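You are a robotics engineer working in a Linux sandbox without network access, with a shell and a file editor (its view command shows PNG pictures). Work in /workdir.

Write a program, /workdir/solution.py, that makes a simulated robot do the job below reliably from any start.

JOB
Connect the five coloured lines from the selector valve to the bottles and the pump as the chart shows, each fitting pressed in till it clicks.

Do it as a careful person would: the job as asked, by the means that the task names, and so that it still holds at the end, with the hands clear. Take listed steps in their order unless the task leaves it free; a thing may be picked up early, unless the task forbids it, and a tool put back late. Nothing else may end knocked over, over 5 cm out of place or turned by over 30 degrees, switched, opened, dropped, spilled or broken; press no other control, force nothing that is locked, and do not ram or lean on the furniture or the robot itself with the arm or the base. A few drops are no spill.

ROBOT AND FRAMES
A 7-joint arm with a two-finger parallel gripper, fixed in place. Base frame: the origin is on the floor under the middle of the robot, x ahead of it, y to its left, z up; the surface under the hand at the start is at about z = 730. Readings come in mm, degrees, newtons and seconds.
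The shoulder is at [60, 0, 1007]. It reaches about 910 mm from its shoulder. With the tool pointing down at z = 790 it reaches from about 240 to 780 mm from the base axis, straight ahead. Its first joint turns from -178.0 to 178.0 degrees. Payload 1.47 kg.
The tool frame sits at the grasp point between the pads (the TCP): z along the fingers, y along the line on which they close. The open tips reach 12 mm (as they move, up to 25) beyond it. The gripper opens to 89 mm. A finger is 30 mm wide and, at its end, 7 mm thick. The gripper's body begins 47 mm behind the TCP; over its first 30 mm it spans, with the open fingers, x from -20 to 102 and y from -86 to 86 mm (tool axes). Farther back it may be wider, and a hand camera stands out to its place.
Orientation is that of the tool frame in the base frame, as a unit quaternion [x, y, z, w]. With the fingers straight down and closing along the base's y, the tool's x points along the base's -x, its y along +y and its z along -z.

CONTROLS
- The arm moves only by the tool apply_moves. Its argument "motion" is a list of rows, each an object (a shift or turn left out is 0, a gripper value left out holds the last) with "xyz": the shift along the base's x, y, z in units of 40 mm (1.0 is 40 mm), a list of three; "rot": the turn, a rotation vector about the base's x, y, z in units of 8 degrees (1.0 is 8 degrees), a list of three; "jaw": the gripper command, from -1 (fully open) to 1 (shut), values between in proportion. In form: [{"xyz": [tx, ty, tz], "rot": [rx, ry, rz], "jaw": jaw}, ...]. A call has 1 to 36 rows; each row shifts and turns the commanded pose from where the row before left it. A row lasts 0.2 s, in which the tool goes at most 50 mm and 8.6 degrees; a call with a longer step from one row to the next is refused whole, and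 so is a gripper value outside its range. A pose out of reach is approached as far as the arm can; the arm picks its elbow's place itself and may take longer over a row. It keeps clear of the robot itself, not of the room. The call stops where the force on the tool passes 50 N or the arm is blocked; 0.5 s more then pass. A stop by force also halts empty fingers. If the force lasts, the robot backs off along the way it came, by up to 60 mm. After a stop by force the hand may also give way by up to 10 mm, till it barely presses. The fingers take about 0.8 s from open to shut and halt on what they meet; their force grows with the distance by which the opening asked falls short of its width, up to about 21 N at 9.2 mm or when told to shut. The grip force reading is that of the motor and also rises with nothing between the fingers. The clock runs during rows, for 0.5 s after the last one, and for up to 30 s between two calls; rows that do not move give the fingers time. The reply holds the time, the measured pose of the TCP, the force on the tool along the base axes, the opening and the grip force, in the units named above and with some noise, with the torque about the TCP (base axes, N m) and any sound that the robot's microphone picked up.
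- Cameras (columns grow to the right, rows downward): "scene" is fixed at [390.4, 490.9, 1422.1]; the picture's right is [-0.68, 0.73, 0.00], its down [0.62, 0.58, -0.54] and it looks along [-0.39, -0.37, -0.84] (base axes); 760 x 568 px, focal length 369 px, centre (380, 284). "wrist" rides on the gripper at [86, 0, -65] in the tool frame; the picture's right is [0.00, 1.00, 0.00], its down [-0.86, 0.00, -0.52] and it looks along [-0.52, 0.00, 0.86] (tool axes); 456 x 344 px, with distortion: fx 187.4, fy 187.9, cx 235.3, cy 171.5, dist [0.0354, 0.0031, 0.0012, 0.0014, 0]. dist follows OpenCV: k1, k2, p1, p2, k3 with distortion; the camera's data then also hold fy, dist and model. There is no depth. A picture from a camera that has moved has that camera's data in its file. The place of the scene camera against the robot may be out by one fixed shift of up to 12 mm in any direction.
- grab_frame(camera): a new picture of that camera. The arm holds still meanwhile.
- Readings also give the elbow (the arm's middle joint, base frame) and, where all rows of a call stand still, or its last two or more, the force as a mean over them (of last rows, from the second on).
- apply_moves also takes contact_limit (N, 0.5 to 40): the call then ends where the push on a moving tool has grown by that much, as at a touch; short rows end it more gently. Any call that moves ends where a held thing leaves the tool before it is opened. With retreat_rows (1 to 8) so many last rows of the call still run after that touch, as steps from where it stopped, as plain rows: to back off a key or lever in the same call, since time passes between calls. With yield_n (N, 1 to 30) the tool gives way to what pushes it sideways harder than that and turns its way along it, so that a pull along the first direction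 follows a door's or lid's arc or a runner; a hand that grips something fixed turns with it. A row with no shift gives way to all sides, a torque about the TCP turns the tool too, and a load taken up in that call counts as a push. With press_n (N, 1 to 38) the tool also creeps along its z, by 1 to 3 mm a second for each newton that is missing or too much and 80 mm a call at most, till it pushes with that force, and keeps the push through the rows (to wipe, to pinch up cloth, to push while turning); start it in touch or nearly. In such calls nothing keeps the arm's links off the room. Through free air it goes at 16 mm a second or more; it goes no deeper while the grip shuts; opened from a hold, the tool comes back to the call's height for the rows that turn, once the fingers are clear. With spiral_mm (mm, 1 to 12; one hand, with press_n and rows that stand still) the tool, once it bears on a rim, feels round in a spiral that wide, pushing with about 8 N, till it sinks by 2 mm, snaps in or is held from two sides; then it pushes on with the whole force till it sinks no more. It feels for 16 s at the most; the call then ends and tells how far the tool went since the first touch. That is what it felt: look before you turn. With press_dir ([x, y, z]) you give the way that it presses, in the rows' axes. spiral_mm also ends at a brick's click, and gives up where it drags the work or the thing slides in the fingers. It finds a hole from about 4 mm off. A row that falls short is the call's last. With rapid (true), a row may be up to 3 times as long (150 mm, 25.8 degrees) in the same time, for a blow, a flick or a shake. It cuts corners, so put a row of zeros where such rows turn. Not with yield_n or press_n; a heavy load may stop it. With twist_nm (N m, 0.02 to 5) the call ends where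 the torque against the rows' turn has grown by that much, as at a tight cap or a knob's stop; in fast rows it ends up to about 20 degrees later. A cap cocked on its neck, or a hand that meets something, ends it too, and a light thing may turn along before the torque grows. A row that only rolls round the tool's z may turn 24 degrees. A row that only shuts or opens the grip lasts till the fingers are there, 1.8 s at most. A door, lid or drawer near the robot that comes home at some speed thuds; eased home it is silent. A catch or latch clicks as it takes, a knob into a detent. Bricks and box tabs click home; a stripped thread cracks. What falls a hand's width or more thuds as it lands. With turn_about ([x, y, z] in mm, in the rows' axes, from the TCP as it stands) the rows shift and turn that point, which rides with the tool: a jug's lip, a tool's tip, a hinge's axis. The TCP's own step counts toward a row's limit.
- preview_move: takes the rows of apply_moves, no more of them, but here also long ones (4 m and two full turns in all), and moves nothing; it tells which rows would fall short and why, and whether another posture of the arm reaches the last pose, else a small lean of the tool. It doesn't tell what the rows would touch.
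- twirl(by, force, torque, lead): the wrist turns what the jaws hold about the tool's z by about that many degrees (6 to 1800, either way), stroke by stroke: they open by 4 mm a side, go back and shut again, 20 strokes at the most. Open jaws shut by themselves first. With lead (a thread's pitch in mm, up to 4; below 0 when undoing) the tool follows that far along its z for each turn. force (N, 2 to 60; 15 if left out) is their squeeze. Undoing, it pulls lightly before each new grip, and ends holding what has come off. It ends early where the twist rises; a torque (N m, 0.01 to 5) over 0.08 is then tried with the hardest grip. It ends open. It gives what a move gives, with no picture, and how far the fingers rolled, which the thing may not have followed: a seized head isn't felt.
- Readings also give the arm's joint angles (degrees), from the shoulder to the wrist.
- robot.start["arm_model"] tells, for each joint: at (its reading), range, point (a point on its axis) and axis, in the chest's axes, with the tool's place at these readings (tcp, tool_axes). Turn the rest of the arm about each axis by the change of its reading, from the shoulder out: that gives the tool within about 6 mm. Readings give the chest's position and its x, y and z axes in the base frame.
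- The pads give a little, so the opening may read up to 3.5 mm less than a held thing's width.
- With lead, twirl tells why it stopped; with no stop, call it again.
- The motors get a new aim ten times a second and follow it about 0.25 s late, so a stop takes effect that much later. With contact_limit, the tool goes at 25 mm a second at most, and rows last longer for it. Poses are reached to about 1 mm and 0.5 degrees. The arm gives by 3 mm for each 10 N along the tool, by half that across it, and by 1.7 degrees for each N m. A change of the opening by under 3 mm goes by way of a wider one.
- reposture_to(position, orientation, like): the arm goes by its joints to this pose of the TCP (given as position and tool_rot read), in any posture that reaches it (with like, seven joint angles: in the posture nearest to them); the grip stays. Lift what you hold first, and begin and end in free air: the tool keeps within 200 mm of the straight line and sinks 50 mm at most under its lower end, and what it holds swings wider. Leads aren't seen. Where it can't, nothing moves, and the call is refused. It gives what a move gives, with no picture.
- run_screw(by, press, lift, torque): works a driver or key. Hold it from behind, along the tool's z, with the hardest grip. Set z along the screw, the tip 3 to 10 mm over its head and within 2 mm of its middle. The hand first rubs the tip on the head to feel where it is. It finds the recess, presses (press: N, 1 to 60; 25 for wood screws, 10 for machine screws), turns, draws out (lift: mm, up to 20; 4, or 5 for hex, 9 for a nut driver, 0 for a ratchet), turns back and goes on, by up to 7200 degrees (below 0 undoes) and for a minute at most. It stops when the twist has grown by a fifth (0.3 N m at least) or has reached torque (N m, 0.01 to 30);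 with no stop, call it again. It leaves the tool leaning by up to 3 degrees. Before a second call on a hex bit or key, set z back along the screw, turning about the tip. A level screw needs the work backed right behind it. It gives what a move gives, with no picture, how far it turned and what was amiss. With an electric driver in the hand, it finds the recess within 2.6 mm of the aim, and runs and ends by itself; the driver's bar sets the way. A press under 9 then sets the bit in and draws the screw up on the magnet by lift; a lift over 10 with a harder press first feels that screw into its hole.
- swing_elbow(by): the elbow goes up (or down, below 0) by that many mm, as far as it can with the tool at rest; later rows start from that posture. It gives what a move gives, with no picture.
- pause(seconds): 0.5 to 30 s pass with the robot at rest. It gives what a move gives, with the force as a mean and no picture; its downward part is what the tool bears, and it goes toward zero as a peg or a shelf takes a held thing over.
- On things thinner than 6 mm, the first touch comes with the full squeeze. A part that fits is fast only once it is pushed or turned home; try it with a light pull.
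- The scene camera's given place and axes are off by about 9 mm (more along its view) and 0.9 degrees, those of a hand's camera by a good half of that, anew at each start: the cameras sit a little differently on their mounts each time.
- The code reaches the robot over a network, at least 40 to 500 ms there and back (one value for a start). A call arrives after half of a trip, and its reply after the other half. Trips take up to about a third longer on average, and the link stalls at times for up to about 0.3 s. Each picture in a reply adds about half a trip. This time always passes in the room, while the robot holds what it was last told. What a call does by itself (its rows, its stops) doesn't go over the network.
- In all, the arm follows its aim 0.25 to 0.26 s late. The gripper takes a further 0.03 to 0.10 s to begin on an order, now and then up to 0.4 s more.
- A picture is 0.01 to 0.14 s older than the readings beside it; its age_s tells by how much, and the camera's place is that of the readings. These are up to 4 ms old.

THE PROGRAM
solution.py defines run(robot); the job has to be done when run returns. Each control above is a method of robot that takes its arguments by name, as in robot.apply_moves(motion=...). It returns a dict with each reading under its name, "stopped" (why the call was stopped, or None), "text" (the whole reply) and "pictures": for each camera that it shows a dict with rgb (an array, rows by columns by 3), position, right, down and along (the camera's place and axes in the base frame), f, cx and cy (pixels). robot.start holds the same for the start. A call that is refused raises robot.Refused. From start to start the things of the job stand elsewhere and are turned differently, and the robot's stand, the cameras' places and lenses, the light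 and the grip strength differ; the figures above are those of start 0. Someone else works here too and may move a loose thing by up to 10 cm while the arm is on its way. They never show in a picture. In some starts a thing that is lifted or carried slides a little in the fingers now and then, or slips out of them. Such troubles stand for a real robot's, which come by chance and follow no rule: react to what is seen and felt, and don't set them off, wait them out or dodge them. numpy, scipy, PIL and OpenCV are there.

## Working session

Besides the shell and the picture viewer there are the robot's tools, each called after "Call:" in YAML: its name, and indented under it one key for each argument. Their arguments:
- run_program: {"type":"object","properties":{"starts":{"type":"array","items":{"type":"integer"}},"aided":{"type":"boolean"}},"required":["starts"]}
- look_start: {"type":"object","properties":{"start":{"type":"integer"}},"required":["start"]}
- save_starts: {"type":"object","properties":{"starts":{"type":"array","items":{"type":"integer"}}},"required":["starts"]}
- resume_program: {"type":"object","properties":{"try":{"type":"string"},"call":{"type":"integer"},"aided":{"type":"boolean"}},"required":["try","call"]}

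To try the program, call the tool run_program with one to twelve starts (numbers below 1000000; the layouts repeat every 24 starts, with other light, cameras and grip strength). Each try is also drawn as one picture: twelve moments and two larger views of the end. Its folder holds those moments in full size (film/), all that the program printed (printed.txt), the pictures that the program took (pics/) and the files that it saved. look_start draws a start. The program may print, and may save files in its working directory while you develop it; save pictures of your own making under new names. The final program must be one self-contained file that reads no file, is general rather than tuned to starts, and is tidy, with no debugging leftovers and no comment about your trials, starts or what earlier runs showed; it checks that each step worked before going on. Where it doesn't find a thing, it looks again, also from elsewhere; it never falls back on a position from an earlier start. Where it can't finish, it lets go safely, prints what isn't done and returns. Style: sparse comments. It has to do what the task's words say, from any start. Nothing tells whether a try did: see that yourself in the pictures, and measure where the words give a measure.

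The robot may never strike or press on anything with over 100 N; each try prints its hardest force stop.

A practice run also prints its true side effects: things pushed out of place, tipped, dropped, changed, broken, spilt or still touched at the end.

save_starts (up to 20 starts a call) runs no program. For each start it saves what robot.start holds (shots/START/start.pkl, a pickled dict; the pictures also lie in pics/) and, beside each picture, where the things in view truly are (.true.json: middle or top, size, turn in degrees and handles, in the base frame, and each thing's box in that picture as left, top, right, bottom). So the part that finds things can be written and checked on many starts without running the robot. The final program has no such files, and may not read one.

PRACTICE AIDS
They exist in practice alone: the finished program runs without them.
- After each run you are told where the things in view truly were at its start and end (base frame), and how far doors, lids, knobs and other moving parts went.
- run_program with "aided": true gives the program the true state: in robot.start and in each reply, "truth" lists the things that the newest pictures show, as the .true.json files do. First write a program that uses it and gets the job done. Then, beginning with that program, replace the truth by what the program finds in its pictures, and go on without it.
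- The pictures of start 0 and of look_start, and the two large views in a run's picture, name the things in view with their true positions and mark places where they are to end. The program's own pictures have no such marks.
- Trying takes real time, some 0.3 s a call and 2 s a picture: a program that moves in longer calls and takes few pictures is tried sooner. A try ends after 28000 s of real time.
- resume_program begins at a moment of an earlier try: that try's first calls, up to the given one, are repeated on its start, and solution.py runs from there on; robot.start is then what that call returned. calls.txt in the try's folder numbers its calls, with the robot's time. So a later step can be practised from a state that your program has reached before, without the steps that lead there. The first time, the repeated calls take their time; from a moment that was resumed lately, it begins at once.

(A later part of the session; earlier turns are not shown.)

View /workdir/v/m.png

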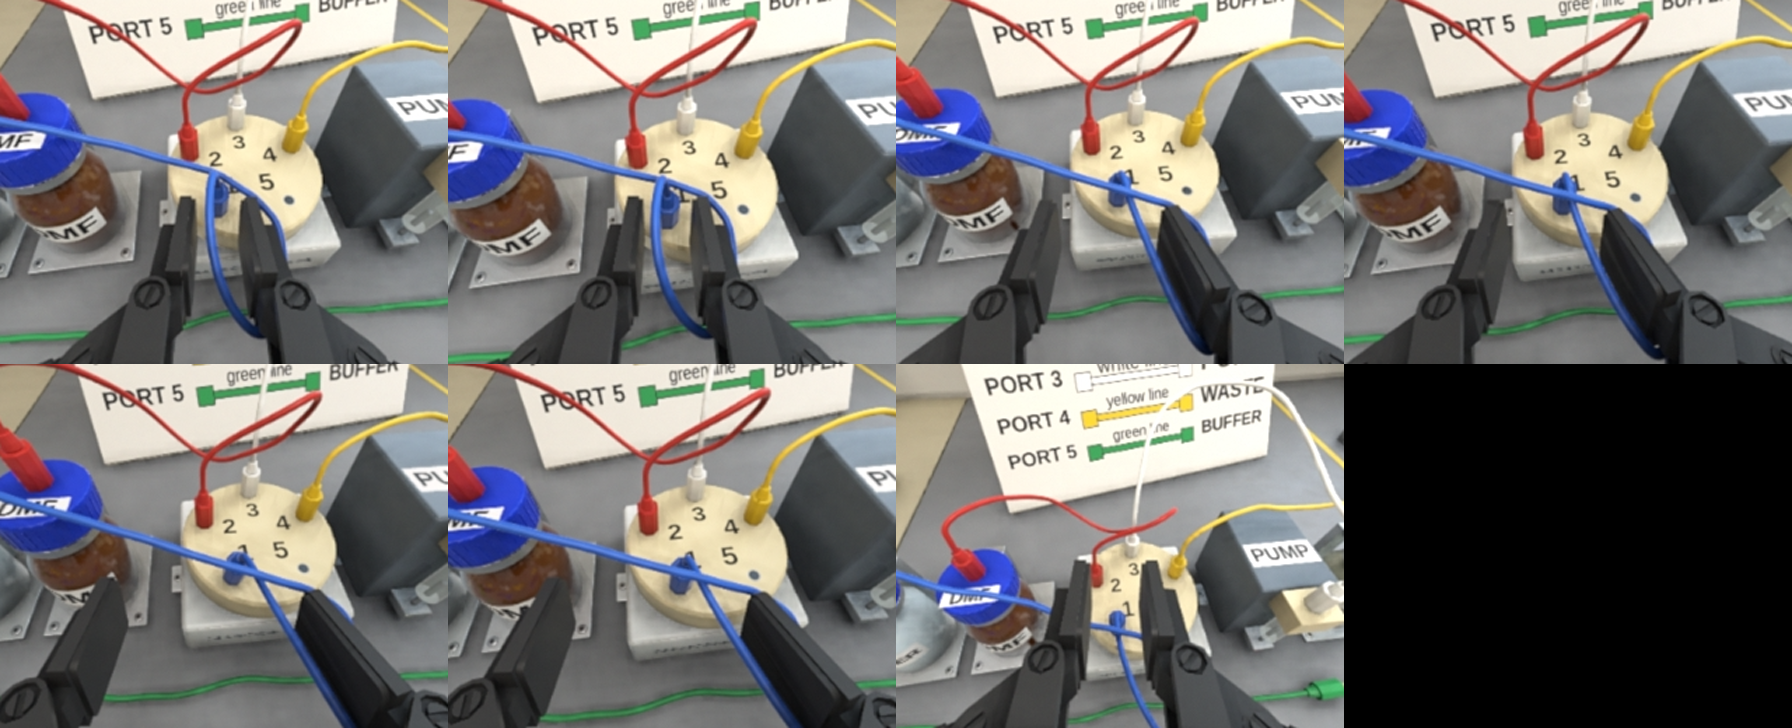

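```bash
cd /workdir && ls src dev && wc -l src/* && cat src/80_hand*
```

```text
dev:
ba0.py
base.py
dip.py
ed.py
fake.py
frompics.py
hand.py
held.py
hooks.py
kin.py
mkpicks.py
mont.py
off.py
old_hand.py
old_run.py
pm.py
pr.py
pstat.py
rp.py
sel.py
sum.sh
survey_run.py
t.py
t2.py
t_shed.py
tow.py
tp.py
tri.py
tv.py
valves.json
valves.py
why.py

src:
10_geom.py
20_arm.py
30_view.py
40_ports.py
50_read.py
60_lines.py
70_bench.py
75_plan.py
80_hand.py
90_run.py
  157 src/10_geom.py
  190 src/20_arm.py
  145 src/30_view.py
  103 src/40_ports.py
   92 src/50_read.py
  213 src/60_lines.py
  119 src/70_bench.py
  194 src/75_plan.py
  208 src/80_hand.py
  133 src/90_run.py
 1554 total
class Hand:
    """Picks fittings up, presses them into ports, and pulls lines into the open."""

    def __init__(self, arm, camera, planner):
        self.arm, self.camera, self.planner = arm, camera, planner
        self.held, self.idle = None, arm.force

    def pick(self, fitting, grip, later=()):
        arm, planner = self.arm, self.planner
        position, stance = grasp_pose(fitting, grip)
        arm.jaws(AJAR)
        arm.follow(arm.way_to(at_height(position + 60 * fitting.axis, TABLE + 190), stance * (1, 0, 0))
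                   or arm.way_to(at_height(position, TABLE + 190), stance))
        info(step='over', colour=fitting.colour)
        views = [self.camera.look()]
        seen = fit_fitting(fitting, views, ())
        if seen.quality < 0.45 or apart(seen.centre, fitting.centre) > 8:
            raise Trouble("the fitting is no longer where it was seen")
        arm.follow(arm.way_to(position + 35 * UP, stance, later))
        info(step='pre')
        views.append(self.camera.look())
        seen = fit_fitting(fitting, views, ())
        dbg('close', round(seen.quality, 2), seen.centre - fitting.centre, round(seen.dip))
        if apart(seen.centre, fitting.centre) < 3:
            seen = fit_fitting(fitting, views + planner.survey.views, planner.bench.blocks)
        dbg('fresh', round(seen.quality, 2), seen.centre - fitting.centre, round(seen.dip), round(fitting.dip))
        if seen.quality < 0.45 or apart(seen.centre, fitting.centre) > 8 or planner.grasp(seen, [grip], fitting)[0] is None:
            raise Trouble("the fitting is no longer where it was seen")
        position, stance = grasp_pose(seen, grip)
        stance[0] = arm.stance[0] + wrap(stance[0] - arm.stance[0])
        if arm.glide(position + 5 * UP, stance, pace=5, contact_limit=6) or np.linalg.norm(arm.force) > 6:
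            raise Trouble("the fingers came down on something")
        arm.settle_at(position, stance)
        dbg('touch', arm.position - position, arm.force)
        arm.jaws(0)
        dbg('grasp', arm.position - position, arm.force, arm.opening)
        held = seen.in_tool(arm.position, arm.axes)
        if abs(arm.opening - 2 * BODY_R) < 2:
            self.held = Fitting(held.colour, held.centre * (1, 0, 1), unit(held.axis * (1, 0, 1)))
            arm.trail = []
            arm.glide(position + 25 * UP, pace=8)
        self.check_grip()

    def check_grip(self):
        if abs(self.arm.opening - 2 * BODY_R) >= 2:
            raise Trouble("the fingers do not hold the fitting well")

    def plug(self, move):
        arm, port = self.arm, move.port
        self.pick(move.fitting, move.grip, move.stops)
        info(step='grasp'); self.camera.look()
        arm.follow(arm.route(move.stops[:-1], move.stops[-1:]), holding=True)
        self.check_grip()
        info(step='front', held=(self.held.centre, self.held.axis)); self.camera.look()
        yaw = move.stops[-1][1][0]
        if arm.glide(*over_port(self.held, port, yaw, 10), pace=12):
            raise Trouble("the hand was held up on its way")
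        self.seat(port, yaw)
        self.held, port.plugged = None, True
        self.release()

    def seat(self, port, yaw):
        """Feels for the hole around where it should be, and presses the fitting in."""
        position, stance = over_port(self.held, port, yaw, 0)
        light = 14 if port.kind == "valve" else 20
        grid = [(1.5 * i - 0.6, 1.7 * (j + i % 2 / 2)) for i in range(-4, 5) for j in range(-3, 3)]
        for along, across in sorted(grid, key=lambda g: np.hypot(g[0] + 0.4, 1.8 * g[1]))[:17]:
            aim = position + along * heading(yaw) + across * heading(yaw + 90)
            for side in (0, 75, -75, 180, 30, None):
                clicked, sunk, jump = self.press(aim, stance, 26 if side is None else light)
                # A fitting jumps home as it clicks, unless a tube is caught under its shoulder.
                if clicked and (jump > 2.4 or side is None) and self.holds_fast(3 if side is None else 0.5):
                    return
                self.withdraw(aim)
                if sunk < 4 or side is None:
                    break
                self.clear_port(aim, heading(yaw + side))
        raise Trouble("the fitting did not go in")

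    def press(self, aim, stance, force):
        """Pushes down in steps; tells if it clicked, and how far it sank since the first touch and in the last two steps."""
        arm = self.arm
        arm.settle_at(aim + 2.5 * UP, stance)
        arm.sounds, self.idle, touched, depths = "", arm.force, np.inf, [0.0, 0.0]
        trace = []
        for _ in range(22):
            push = arm.force - self.idle
            stopped = arm.shift(np.array([0.2 * push[0], 0.2 * push[1], -2.0]))
            push, depth = arm.force - self.idle, aim[2] - arm.position[2]
            depths.append(depth)
            trace.append((round(depth, 1), round(push[2], 1)))
            if push[2] > 1.2:
                touched = min(touched, depth)
            if "snap" in arm.sounds or push[2] > (force if depth - touched > 0.8 else 6.5):
                break
            if stopped or min(depth, touched) > 0.7 * NOSE or depth > 1.5 * NOSE:
                self.withdraw(aim)
                raise Trouble("the fitting has shifted in the fingers")
        dbg('press', ' '.join(f'{a}/{b}' for a, b in trace), (arm.position - aim)[:2], arm.opening)
        return "snap" in arm.sounds, depth - touched, depth - depths[-3]

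    def holds_fast(self, play):
        """Tries the fitting with a light pull, and presses it home again."""
        arm = self.arm
        self.ease(self.idle + UP)
        seat = arm.position[2]
        self.ease(self.idle - 3.5 * UP)
        dbg('pull', arm.force - self.idle, round(arm.position[2] - seat, 1))
        if arm.position[2] > seat + 4 or "pop" in arm.sounds:
            return False
        self.ease(self.idle + 12 * UP)
        dbg('home', arm.force - self.idle, round(arm.position[2] - seat, 1))
        home = arm.position[2] < seat + play
        self.ease(self.idle + UP)
        return home

    def withdraw(self, aim):
        self.ease(self.idle)
        self.arm.glide(at_height(self.arm.position, aim[2] + 5), pace=6)
        self.check_grip()

    def clear_port(self, aim, side):
        """Ploughs tubes off the port with the fitting's nose, and lifts its own tube so that it settles anew."""
        arm = self.arm
        loops = ([aim + reach * side + height * UP for height in (0, 70, 8)] + [aim + 8 * UP] for reach in (28, 21, 14))
        loop = next((loop for loop in loops if self.planner.clear([(point, arm.stance) for point in loop], 1)), [aim])
        dbg('TROUBLE clear port', loop[0] - aim)
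        arm.settle_at(aim + 0.5 * UP)
        for _ in range(40):
            if (loop[0] - arm.position) @ side < 1:
                break
            arm.shift(0.7 * UP - 0.3 * side if np.linalg.norm(arm.force - self.idle) > 1.8 else 1.5 * side)
            dbg('   at', arm.position - aim, arm.force)
        for point in loop[1:]:
            arm.glide(point, pace=5, contact_limit=4)
        self.check_grip()

    def release(self):
        """Backs away from a seated fitting. A tube that is looped round a finger slips off as that opens wider."""
        arm = self.arm
        along = arm.axes[:, 2]
        goal = arm.position - 60 * along
        for gap in (AJAR, 55, WIDE):
            arm.jaws(gap)
            if not arm.glide(goal, pace=5, contact_limit=3):
                break
            dbg('TROUBLE hooked', gap, arm.position - goal, arm.force)
            arm.glide(arm.position + 10 * along, pace=5, contact_limit=3)
        arm.jaws(AJAR)

    def ease(self, goal):
        """Moves until the force on the tool is about the goal."""
        for _ in range(8):
            excess = self.arm.force - goal
            if np.linalg.norm(excess) < 1.8:
                break
            self.arm.shift(np.clip(excess * (0.15, 0.15, 0.45), -5, 5))

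    def put_back(self):
        self.arm.retrace()
        self.arm.glide(at_height(self.arm.position, TABLE + 33), pace=6, contact_limit=8)

    def let_go(self):
        self.arm.jaws(AJAR)
        self.held = None
        self.arm.glide(self.arm.position - 45 * self.arm.axes[:, 2], pace=10)

    def fetch(self, line, pinch, anchor, spot, end_seen):
        """Pinches a line and brings its first end to the spot; an end that is not seen is lifted well clear."""
        arm = self.arm
        index, position, stance = pinch
        arm.jaws(AJAR)
        arm.travel(position + 30 * UP, stance)
        info(step='pinch'); self.camera.look()
        arm.glide(position, pace=6, contact_limit=10)
        arm.jaws(0)
        dbg('pinch', index, len(line), position, stance, arm.opening, arm.force, end_seen)
        if arm.opening < 1:
            raise Trouble("the fingers missed the line")
        traced = np.inf if end_seen else (len(line) - index) * STRIDE + np.linalg.norm(line[-1] - anchor) - 30
        leash = max(min(traced, TUBE - index * STRIDE), 50)
        loose = max(TUBE - leash, 20)
        back = heading(bearing(anchor - spot))
        swing = wrap(bearing(back) - bearing(line[index + 2] - line[index - 2]))
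        aside = np.clip(arm.stance[0] + swing - arm.outward(spot), -150, 150)

        def within_leash(point, height):
            rise = np.clip(TABLE + height - anchor[2], -0.8 * leash, 0.8 * leash)
            reach = min(apart(point, anchor), np.sqrt(leash ** 2 - rise ** 2))
            return anchor + reach * heading(bearing(point - anchor)) + rise * UP

        def route(yaw):
            stops, turned = [(arm.position + 5 * UP, arm.stance)], np.array([yaw, 0, 0])
            if loose > 140 or not end_seen:
                stops += [(within_leash(position, 130 + loose), arm.stance * (1, 0, 0)), (within_leash(spot, 130 + loose), turned)]
            for height in np.arange(36 + 0.15 * loose, 130 + loose, 15):
                goal = within_leash(spot + 0.7 * loose * back, height)
                low = [(goal, stops[-1][1]), (goal, turned)]
                if self.planner.clear(stops[-1:] + low, 2):
                    return arm.route(stops + low)
            return arm.route(stops)

        arm.glide(arm.position + 25 * UP, pace=8)
        arm.follow(next(filter(None, (route(arm.outward(spot) + share * aside) for share in (1, 0.7, 0.3))), []))
        info(step='fetched'); self.camera.look()
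        self.let_go()
```

```bash
cd /workdir && cat src/90_run* && cat dev/t_shed.py && cat build.sh && cat final.py
```

```text
class Job:
    """Looks, does the next thing, and looks again until every line is connected."""

    def __init__(self, arm):
        self.arm, self.camera = arm, Camera(arm)
        self.bench = Bench(arm, self.camera)
        info(ports=[(p.kind, p.point, p.name) for p in self.bench.ports], yaw=self.bench.yaw)
        self.setbacks, self.misses, self.tried = dict.fromkeys(COLOURS, 0), [], []
        survey = self.look_over()
        if not all(survey.fittings.values()):
            survey = self.look_over(widely=True)
        if not any(survey.fittings.values()):
            raise Trouble("the lines were not found")
        self.planner = Planner(arm, self.bench, survey)
        self.hand = Hand(arm, self.camera, self.planner)

    def ports(self, colour):
        return [port for port in self.bench.ports if port.colour == colour]

    def open_lines(self):
        return [colour for colour in COLOURS if not all(port.plugged for port in self.ports(colour))]

    def look_over(self, widely=False):
        bench = self.bench
        aims = [(-225, 150, 360, 20), (-215, 0, 385, 5), (-225, -150, 360, 20)]
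        if (self.arm.position - bench.valve) @ heading(bench.yaw + 90) < 0:
            aims.reverse()
        if widely:
            aims += [(-200, -310, 400, 15), (-20, -170, 440, 28), (0, 50, 440, 28), (-120, 290, 420, 25)]
        info(step='overview', round=_LOG['calls'])
        aims = [(bench.place(ahead, left), far, bench.yaw, pitch) for ahead, left, far, pitch in aims]
        views = list(self.camera.tour(aims))
        if len(views) < 2:
            self.arm.straighten()
            views = list(self.camera.tour(aims))
        if len(views) < 2:
            raise Trouble("the arm cannot get to where it sees the bench")
        for port in bench.ports:
            if port.plugged and sum(locate_port(view, port.kind, port.point, 2) is not None for view in views) > 1:
                dbg('UNPLUGGED', port)
                port.plugged = False
        self.arm.blocks = bench.blocks + [Block(port.point, port.point[2] + BODY + CONE, BODY_R)
                                          for port in bench.ports if port.plugged]
        free_ends = {colour: sum(not port.plugged for port in self.ports(colour)) for colour in self.open_lines()}
        return Survey(views, bench, free_ends)

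    def next_lines(self):
        """A line that is half done; else those whose valve ports are farthest back, since a fitting bars the way past it."""
        lines = [colour for colour in self.open_lines() if self.setbacks[colour] < 8]
        depth = {colour: self.ports(colour)[0].point @ heading(self.bench.yaw) for colour in lines}
        return ([colour for colour in lines if any(port.plugged for port in self.ports(colour))][:1]
                or [colour for colour in lines if depth[colour] > max(depth.values()) - 35])

    def anchor(self, colour, end):
        """What holds a line's other end in place, and how far from it this end likes to lie."""
        plugged = [port.point for port in self.ports(colour) if port.plugged]
        return (plugged[0], 285) if plugged else (end, TUBE)

    def best_move(self, lines):
        planner = self.planner
        if min(self.setbacks[colour] for colour in lines) >= 3:
            # As a last resort the hand may brush hanging tubes aside.
            planner.survey.hanging = Cloud([])
        moves = [planner.move(fitting, port, partner) for colour in lines for fitting in planner.survey.fittings[colour]
                 for port, partner in itertools.permutations(self.ports(colour)) if not port.plugged]
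        report(self, lines, moves, min(filter(None, moves), key=self.reluctance, default=None))
        return min(filter(None, moves), key=self.reluctance, default=None)

    def reluctance(self, move):
        fitting = move.fitting
        misses = sum(apart(fitting.centre, spot) < 15 for spot in self.misses)
        return move.cost + 10 * self.setbacks[fitting.colour] + 60 * misses + 300 * max(0.72 - fitting.quality, 0)

    def step(self, lines):
        move = self.best_move(lines)
        if not move:
            self.planner.survey = self.look_over(widely=True)
            move = self.best_move(lines)
        colour = move.fitting.colour if move else min(lines, key=self.setbacks.get)
        try:
            if move:
                self.hand.plug(move)
                return
            self.bring_out(colour)
        except Trouble as trouble:
            print(f"{colour} line: {trouble}")
            dbg('TROUBLE', trouble)
            if move:
                self.misses.append(move.fitting.centre)
            if self.hand.held and self.arm.opening > 1:
                self.hand.put_back()
            self.hand.let_go()
        self.setbacks[colour] += 1

    def bring_out(self, colour):
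        """Moves an end that cannot be grasped for plugging into the open."""
        planner, survey = self.planner, self.planner.survey
        ends, options = survey.fittings[colour], []
        lines = [survey.line_from(end) for end in ends]
        if not ends:
            tube = survey.whole_tube(colour)
            lines = [max(tube, tube[::-1], key=lambda line: np.linalg.norm(line[0] - self.anchor(colour, self.bench.valve)[0]))]
        for line in lines:
            anchor, distance = self.anchor(colour, line[-1])
            pinch = planner.pinch(colour, line, survey.clutter(*ends), self.tried) or planner.pinch(colour, line, [], self.tried)
            if pinch:
                options.append((line, pinch, anchor, planner.best_spot(colour, anchor, distance, line[0])))
        if not options:
            self.tried = []
            raise Trouble("there is no room to get hold of it")
        line, pinch, anchor, spot = min(options, key=lambda option: option[1][0])
        self.tried.append(line[pinch[0]])
        self.hand.fetch(line, pinch, anchor, spot, bool(ends))

    def work(self):
        for _ in range(40):
            lines = self.next_lines()
            if not lines:
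                break
            self.step(lines)
            self.planner.survey = self.look_over(widely=not self.open_lines())


def run(robot):
    arm, job = Arm(robot), None
    try:
        job = Job(arm)
        job.work()
    except (Trouble, robot.Refused) as trouble:
        print(f"Stopped: {trouble}")
        arm.jaws(AJAR)
    left = job.open_lines() if job else COLOURS
    print(f"Not connected: the {', '.join(left)} line(s)." if left else "All five lines are connected.")
from off import *
r,k=sys.argv[1],int(sys.argv[2]); F=pickle.load(open(r+'/frames.pkl','rb')); f=F[k]; s=int(r.split('start')[-1])
st=pickle.load(open(f'shots/{s%24}/start.pkl','rb')); st={a:st[a] for a in ('arm_model','chest position','tool_rot')}
N=[p[2] for p in f['info']['ports']]; D=dict(info=f['info'],st=st,plugged=[N.index(a) for a in sys.argv[4].split(',')],port=N.index(sys.argv[3]))
os.system('./build.sh')
open('solution.py','a').write(f'''
_D=_pickle.loads({pickle.dumps(D)!r})
def _run(robot):
    import types
    real=robot.start; robot.start=dict(real,**_D['st']); arm=Arm(robot); arm.note(real)
    z=arm.axes[:,2]; arm.stance=np.array([bearing(z),90+np.degrees(np.arcsin(z[2])),0.])
    b=Bench.__new__(Bench); b.yaw=_D['info']['yaw']; b.ports=[Port(k,p,b.yaw,n) for k,p,n in _D['info']['ports']]; b.valve_ports=b.ports[:5]
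    arm.blocks=b.obstacles()+[Block(b.ports[i].point,b.ports[i].point[2]+30,6.5) for i in _D['plugged']]
    pl=Planner.__new__(Planner); pl.arm=arm; pl.balls=np.vstack([finger_balls(AJAR), hand_balls(AJAR)])
    h=Hand(arm,None,pl); h.held=Fitting('white',*_D['info']['held'])
    g=Arm.glide
    def gl(s,*a,**k):
        r=g(s,*a,**k)
        if 'contact_limit' in k: robot.grab_frame(camera='wrist')
        return r
    Arm.glide=gl
    if len(_D['plugged'])<6: h.seat(b.ports[_D['port']],arm.stance[0])
    h.release(); arm.glide(arm.position+80*UP,pace=5,contact_limit=5); dbg(arm.force)
''')
#!/bin/bash
cd /workdir; cat src/*.py dev/hooks.py > solution.py
import glob,re
s=''.join(open(f).read() for f in sorted(glob.glob('/workdir/src/*.py')))
s=s.replace('except Trouble as e:','except Trouble:')
s=''.join(l for l in s.splitlines(True) if not re.match(r'\s*(dbg\(|info\(|report\(|trace = \[\]|trace\.append)',l))
assert not re.search(r'dbg|_LOG|\binfo\(|report\(',s)
compile(s,'s','exec'); open('/workdir/solution.py','w').write(s.rstrip()+'\n')
```

```bash
cd /workdir && cat src/10_geom.py src/20_arm.py
```

```text
"""Plugs the coloured lines into the selector valve, the bottles and the pump as the chart shows.

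Lengths are in mm and angles in degrees, in the robot's base frame.
"""
import itertools
from dataclasses import dataclass

import cv2
import numpy as np
from scipy import ndimage
from scipy.optimize import least_squares, linear_sum_assignment
from scipy.spatial import KDTree
from scipy.spatial.transform import Rotation

TABLE = 730.0
UP = np.array([0.0, 0.0, 1.0])

# Ports: height over the table; the valve's ports lie on a circle.
PORT_HEIGHT = {"valve": 60.0, "pump": 100.0, "bottle": 110.0}
PORT_CIRCLE = 38.0

# Labels: how far behind its port each lies, and its width.
LABEL = {"pump": (41.5, 54.0), "bottle": (-17.0, 37.0)}

# Fittings: lengths of nose, body and cone, and radii.
NOSE, BODY, CONE = 10.0, 22.0, 8.0
NOSE_R, BODY_R, TUBE_R = 2.5, 6.5, 2.0

# A tube runs straight for STUB from a fitting's middle. From there it drags the other fitting
# along when that is farther than TAUT, and pushes it away when it is nearer than SLACK.
TUBE, STUB, TAUT, SLACK = 360.0, 65.0, 330.0, 235.0
GIVE = 10.0
PAINT = {"red": (205, 72, 68), "yellow": (230, 193, 60), "green": (66, 152, 92), "blue": (64, 102, 192)}
COLOURS = [*PAINT, "white"]

# Tracing a tube: the step, and what a hidden stretch counts for.
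STRIDE, UNSEEN = 6.0, 0.12

# Fingers, nearly shut: reach beyond the TCP and half width.
FINGER_TIP, FINGER_HALF = 25.0, 14.5
WIDE, AJAR = 89.0, 23.0

# Grips: how far the fingers lean from square to a fitting, and roll about it.
# At a low port only a good lean keeps the hand off the table.
LOW_GRIPS = [(20, 0), (15, 0), (15, 3), (15, -3)]
HIGH_GRIPS = [(16, 0), (10, 0), (4, 0), (10, 6), (10, -6), (4, 6), (4, -6), (6, 10), (6, -10)]


class Trouble(Exception):
    """A step did not work."""


def unit(v):
    return v / np.linalg.norm(v, axis=-1, keepdims=True)


def heading(angle):
    return np.stack([np.cos(np.radians(angle)), np.sin(np.radians(angle)), np.zeros_like(angle, float)], -1)


def bearing(v):
    return np.degrees(np.arctan2(v[..., 1], v[..., 0]))


def wrap(angle):
    return (angle + 180.0) % 360.0 - 180.0


def at_height(p, z):
    return p * (1, 1, 0) + z * UP


def apart(p, q):
    return np.linalg.norm((p - q)[..., :2], axis=-1)


def turn(vector):
    return Rotation.from_rotvec(vector, degrees=True).as_matrix()


def tool_axes(yaw, pitch, roll=0.0):
    """Fingers down and camera toward yaw; pitch swings the fingers up that way, roll sideways."""
    ahead = heading(yaw)
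    side = np.cross(ahead, UP)
    return turn(ahead * roll) @ turn(side * pitch) @ np.column_stack([ahead, side, -UP])


def waypoints(stops, step, swing):
    """Poses (position, stance) after the first stop, at most so many mm and degrees apart."""
    poses = []
    for (p, s), (q, t) in zip(stops, stops[1:]):
        s, t = np.array(s, float), np.array(t, float)
        count = int(max(np.linalg.norm(q - p) / step, np.linalg.norm(t - s) / swing)) + 1
        poses += [(p + (q - p) * k / count, s + (t - s) * k / count) for k in range(1, count + 1)]
    return poses


@dataclass
class Block:
    """An upright obstacle: a rectangle grown by a radius."""
    centre: np.ndarray
    top: float
    radius: float = 0.0
    half: tuple = (0.0, 0.0)
    yaw: float = 0.0

    def beside(self, points):
        axes = np.column_stack([heading(self.yaw), heading(self.yaw + 90)])
        out = np.abs((points - self.centre) @ axes) - self.half
        return np.linalg.norm(np.maximum(out, 0), axis=-1) + np.minimum(out.max(-1), 0) - self.radius

    def corners(self):
        rim = [self.centre + self.radius * heading(self.yaw + a) + turn(self.yaw * UP) @ (np.sign(heading(a)) * (*self.half, 0))
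               for a in range(15, 360, 30)]
        return np.array([at_height(p, z) for p in rim for z in (TABLE, self.top)])

    def distance(self, points):
        side, above = self.beside(points), points[..., 2] - self.top
        return np.hypot(np.maximum(side, 0), np.maximum(above, 0)) + np.minimum(np.maximum(side, above), 0)


class Cloud:
    """Points on hanging tubes as an obstacle, which gives way a little."""

    def __init__(self, tubes):
        points = np.vstack([np.zeros((1, 3))] + tubes)
        self.tree, self.flat = KDTree(points), KDTree(points[:, :2])

    def beside(self, points):
        return self.flat.query(points[..., :2])[0] + GIVE

    def distance(self, points):
        return self.tree.query(points)[0] + GIVE


def finger_balls(gap):
    return np.array([(x, s * (gap / 2 + 4), z, r) for s in (-1, 1) for x in (-10, 0, 10)
                     for z, r in ((20, 4.5), (10, 5.5), (0, 6))])


def hand_balls(gap):
    """Spheres (x, y, z, radius) in the tool frame that cover the hand behind its fingertips."""
    balls = [(89, 0, -82, 21), (58, 0, -104, 8), (0, 0, -175, 42), (0, 0, -215, 40), (0, 0, -255, 40)]
    for s in (-1, 1):
        balls += [(x, s * (gap / 2 + y), z, 8) for x in (-7, 7) for y, z in ((5, -12), (10, -28))]
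        balls += [(0, s * (gap / 2 + 24), -33, 9), (0, s * (gap / 2 + 39), -45, 10)]
        balls += [(-46, 8 * s, z, 12) for z in (-91, -109)]
        for x, y, z in ((10, 38, -58), (15, 37, -85), (19, 35, -112), (22, 32, -140)):
            balls += [(s * x, k * y, z, 13) for k in (-1, -0.5, 0, 0.5, 1)]
    return np.array(balls, float)


def clearance(blocks, balls, position, axes):
    centres = position + balls[:, :3] @ axes.T
    return min((float((b.distance(centres) - balls[:, 3]).min()) for b in blocks), default=np.inf)


class Kinematics:
    """The arm's joints, for choosing postures that keep off the joint limits and the bench."""

    def __init__(self, start):
        model, chest = start["arm_model"], np.array(start["chest position"])
        self.home = np.array(model["at"])
        self.low, self.high = np.array(model["range"], float).T
        self.points = np.array(model["point"]) + chest
        self.axes = np.array([unit(a) for a in model["axis"]])
        self.tcp = np.array(model["tcp"]) + chest
        self.tool = Rotation.from_quat(start["tool_rot"]).as_matrix()
        self.shoulder = self.points[0]
        self.seeds = np.random.default_rng(0).uniform(
            [-30, -20, -35, 70, -100, -90, -170], [30, 60, 35, 160, 100, 110, 170], (120, 7))

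    def forward(self, joints):
        rot, shift = np.tile(np.eye(3), (len(joints), 1, 1)), np.zeros((len(joints), 3))
        points, axes = [], []
        for j in range(7):
            points.append(rot @ self.points[j] + shift)
            axes.append(rot @ self.axes[j])
            rot = rot @ turn(np.outer(joints[:, j] - self.home[j], self.axes[j]))
            shift = points[-1] - rot @ self.points[j]
        return rot @ self.tcp + shift, rot @ self.tool, np.stack(points, 1), np.stack(axes, 1)

    def postures(self, position, axes, blocks, leeway=0):
        """Usable postures for a pose of the tool, and a cost for each."""
        joints = self.seeds.copy()
        joints[:, 0] += bearing(position - self.shoulder)
        for _ in range(22):
            tcp, tool, points, hinges = self.forward(joints)
            twist = Rotation.from_matrix(axes @ tool.transpose(0, 2, 1)).as_rotvec()
            error = np.hstack([(position - tcp) / 300, twist])
            jac = np.concatenate([np.cross(hinges, tcp[:, None] - points) / 300, hinges], 2)
            step = jac @ np.linalg.solve(jac.transpose(0, 2, 1) @ jac + 1e-3 * np.eye(6), error[..., None])
            step = np.degrees(step[..., 0])
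            step /= np.maximum(1, np.abs(step).max(1, keepdims=True) / 25)
            joints = np.clip(joints + step, self.low + 4, self.high - 4)
        elbow, wrist = points[:, 3], points[:, 5]
        forearm = wrist[:, None] + np.linspace(0, 1, 7)[:, None] * (elbow - wrist)[:, None]
        room = np.min([forearm[..., 2] - TABLE] + [b.distance(forearm) for b in blocks], axis=(0, 2)) - 55
        margin = np.minimum(joints - self.low, self.high - joints)
        # The stand's mast rises behind the shoulder, so the elbow stays ahead of it or well to its side.
        ahead, aside, raised = (elbow - self.shoulder).T
        ahead = ahead + 0.5 * np.maximum(np.abs(aside) - 150, 0)
        inside_out = np.maximum(0, np.abs(joints[:, 4]) - 60) * (joints[:, 5] < 0)
        cost = ((np.maximum(0, 22 - margin) ** 2).sum(1) * 4 + np.maximum(0, 50 - room) ** 2
                + np.maximum(0, -20 - ahead) ** 2 + joints[:, 2] ** 2 * 0.2 + inside_out ** 2 * 2
                + np.maximum(0, joints[:, 3] - 148) ** 2 + np.maximum(0, -joints[:, 5]))
        good = (np.linalg.norm(error, axis=1) < 2e-3) & (room > 15) & (raised > 45) & (ahead > -70)
        good &= (inside_out < 10 + leeway) & (np.abs(joints[:, 2]) < 40 + leeway / 3)
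        return joints[good], cost[good]

    def plan(self, starts, poses, blocks, leeway=0):
        """The smoothest chain of postures from one of these through the poses; empty if there is none."""
        layer, total, history = np.array(starts), np.zeros(len(starts)), []
        for position, axes in poses:
            options, cost = self.postures(position, axes, blocks, leeway)
            if not len(options) or not np.isfinite(total).any():
                return []
            step = options[:, None] - layer[None]
            through = total + (step ** 2).sum(2) + np.where(np.abs(step).max(2) > 50, np.inf, 0)
            history.append((options, through.argmin(1)))
            layer, total = options, through.min(1) + cost
        index, chain = total.argmin(), []
        for options, parent in reversed(history):
            chain.append(options[index])
            index = parent[index]
        return chain[::-1] if np.isfinite(total.min()) else []


class Arm:
    """Moves the robot and keeps its latest readings. A stance is (yaw, pitch, roll) of the tool."""

    def __init__(self, robot):
        self.robot = robot
        self.kinematics = Kinematics(robot.start)
        self.blocks, self.trail = [], []
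        self.sounds = ""
        self.note(robot.start)
        self.stance = np.array([self.natural(bearing(self.axes[:, 0]), self.position), 0.0, 0.0])

    def note(self, reply):
        self.position = np.array(reply["position"], float)
        self.axes = Rotation.from_quat(reply["tool_rot"]).as_matrix()
        self.force = np.array(reply.get("mean force", reply["wrist_force"]), float)
        self.joints = np.array(reply["joint angles"], float)
        self.opening = reply["opening"]
        self.sounds += str(reply.get("heard", ""))
        return reply["stopped"]

    def outward(self, position):
        return bearing(position - self.kinematics.shoulder)

    def natural(self, yaw, position):
        """The same yaw, within half a turn of the arm's own direction."""
        return self.outward(position) + wrap(yaw - self.outward(position))

    def shift(self, *steps, rest=3, **options):
        rows = [{"xyz": [float(c) / 40 for c in step]} for step in list(steps) + [np.zeros(3)] * rest]
        return self.note(self.robot.apply_moves(motion=rows, **options))

    def glide(self, position, stance=None, pace=20.0, **options):
        """A short straight move."""
        stance = self.stance if stance is None else np.array(stance, float)
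        way = position - self.position
        twist = Rotation.from_matrix(tool_axes(*stance) @ self.axes.T).as_rotvec(degrees=True)
        count = int(min(33, max(np.linalg.norm(way) / pace, np.linalg.norm(twist) / 6) + 1))
        row = {"xyz": (way / count / 40).tolist(), "rot": (twist / count / 8).tolist()}
        self.stance = stance
        return self.note(self.robot.apply_moves(motion=[row] * count + [{"xyz": [0, 0, 0]}] * 3, **options))

    def settle_at(self, position, stance=None):
        self.glide(position, stance, pace=10)
        for _ in range(3):
            if np.linalg.norm(position - self.position) > 0.6:
                self.shift(0.6 * (position - self.position))

    def jaws(self, gap):
        self.note(self.robot.apply_moves(motion=[{"jaw": 1 - 2 * gap / WIDE}]))

    def postures(self, position, stance):
        return self.kinematics.postures(position, tool_axes(*stance), self.blocks)[0]

    def can_pass(self, stops):
        poses = [(p, tool_axes(*s)) for p, s in waypoints(stops, 90, 20)]
        return bool(self.kinematics.plan(self.postures(*stops[0]), poses, self.blocks))

    def route(self, stops, later=()):
        """Legs from here through stops, each (position, stance), in postures that also suit the later stops."""
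        here = [(self.position, self.stance)]
        poses = waypoints(here + list(stops) + list(later), 90, 20)
        chain = self.kinematics.plan([self.joints], [(p, tool_axes(*s)) for p, s in poses], self.blocks, 15)
        return [(p, s, q) for (p, s), q in zip(waypoints(here + list(stops), 90, 20), chain)]

    def leg(self, position, stance, joints):
        """True if the hand gets there unhindered."""
        quaternion = Rotation.from_matrix(tool_axes(*stance)).as_quat()
        try:
            stopped = self.note(self.robot.reposture_to(
                position=position.tolist(), orientation=quaternion.tolist(), like=joints.tolist()))
            self.stance = stance
        except self.robot.Refused:
            stopped = self.glide(position, stance)
        return not stopped and np.linalg.norm(self.force) < 7 and np.linalg.norm(position - self.position) < 15

    def follow(self, legs, holding=False):
        """Goes along the legs, and all the way back if the hand is held up."""
        self.trail = [(self.position, self.stance, self.joints)]
        if not legs:
            raise Trouble("the arm has no way there")
        for leg in legs:
            if not self.leg(*leg):
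                self.retrace()
                raise Trouble("the hand was held up on its way")
            if holding and self.opening < BODY_R:
                raise Trouble("the fitting slipped out of the fingers")
            self.trail.append(leg)

    def retrace(self):
        if self.trail:
            self.glide(*self.trail.pop()[:2], pace=12)
            all(self.leg(*earlier) for earlier in reversed(self.trail))
        self.trail = []

    def bridges(self, start, end):
        """Stops to put between two others, so that the wrist passes through straight in the arm's own plane."""
        yield []
        for steepest, shares in itertools.product((90, 58), ((0.3, 0.75), (0.02, 0.5), (0.5, 0.98))):
            points = [start[0] + (end[0] - start[0]) * share for share in shares]
            yield [(p, np.array([self.outward(p), min(stop[1][1], steepest), 0.0])) for p, stop in zip(points, (start, end))]

    def way_to(self, position, stance, later=()):
        """Legs that take the hand there, over everything on the bench."""
        goal = (position, np.array([self.natural(stance[0], position), stance[1], stance[2]]))
        if not self.postures(*goal).size:
            return []
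        up, over = [(at_height(p, max(p[2], TABLE + 190)), s) for p, s in ((self.position, self.stance), goal)]
        rise = [up] if up[0][2] > self.position[2] + 5 else []
        sink = [over, goal] if over[0][2] > position[2] else [goal]
        return next(filter(None, (self.route(rise + bridge + sink, later) for bridge in self.bridges(up, over))), [])

    def straighten(self):
        self.glide(at_height(self.position, max(self.position[2], TABLE + 250)))
        self.glide(self.position, (self.outward(self.position), 0, 0))

    def travel(self, position, stance):
        self.follow(self.way_to(position, stance))
```

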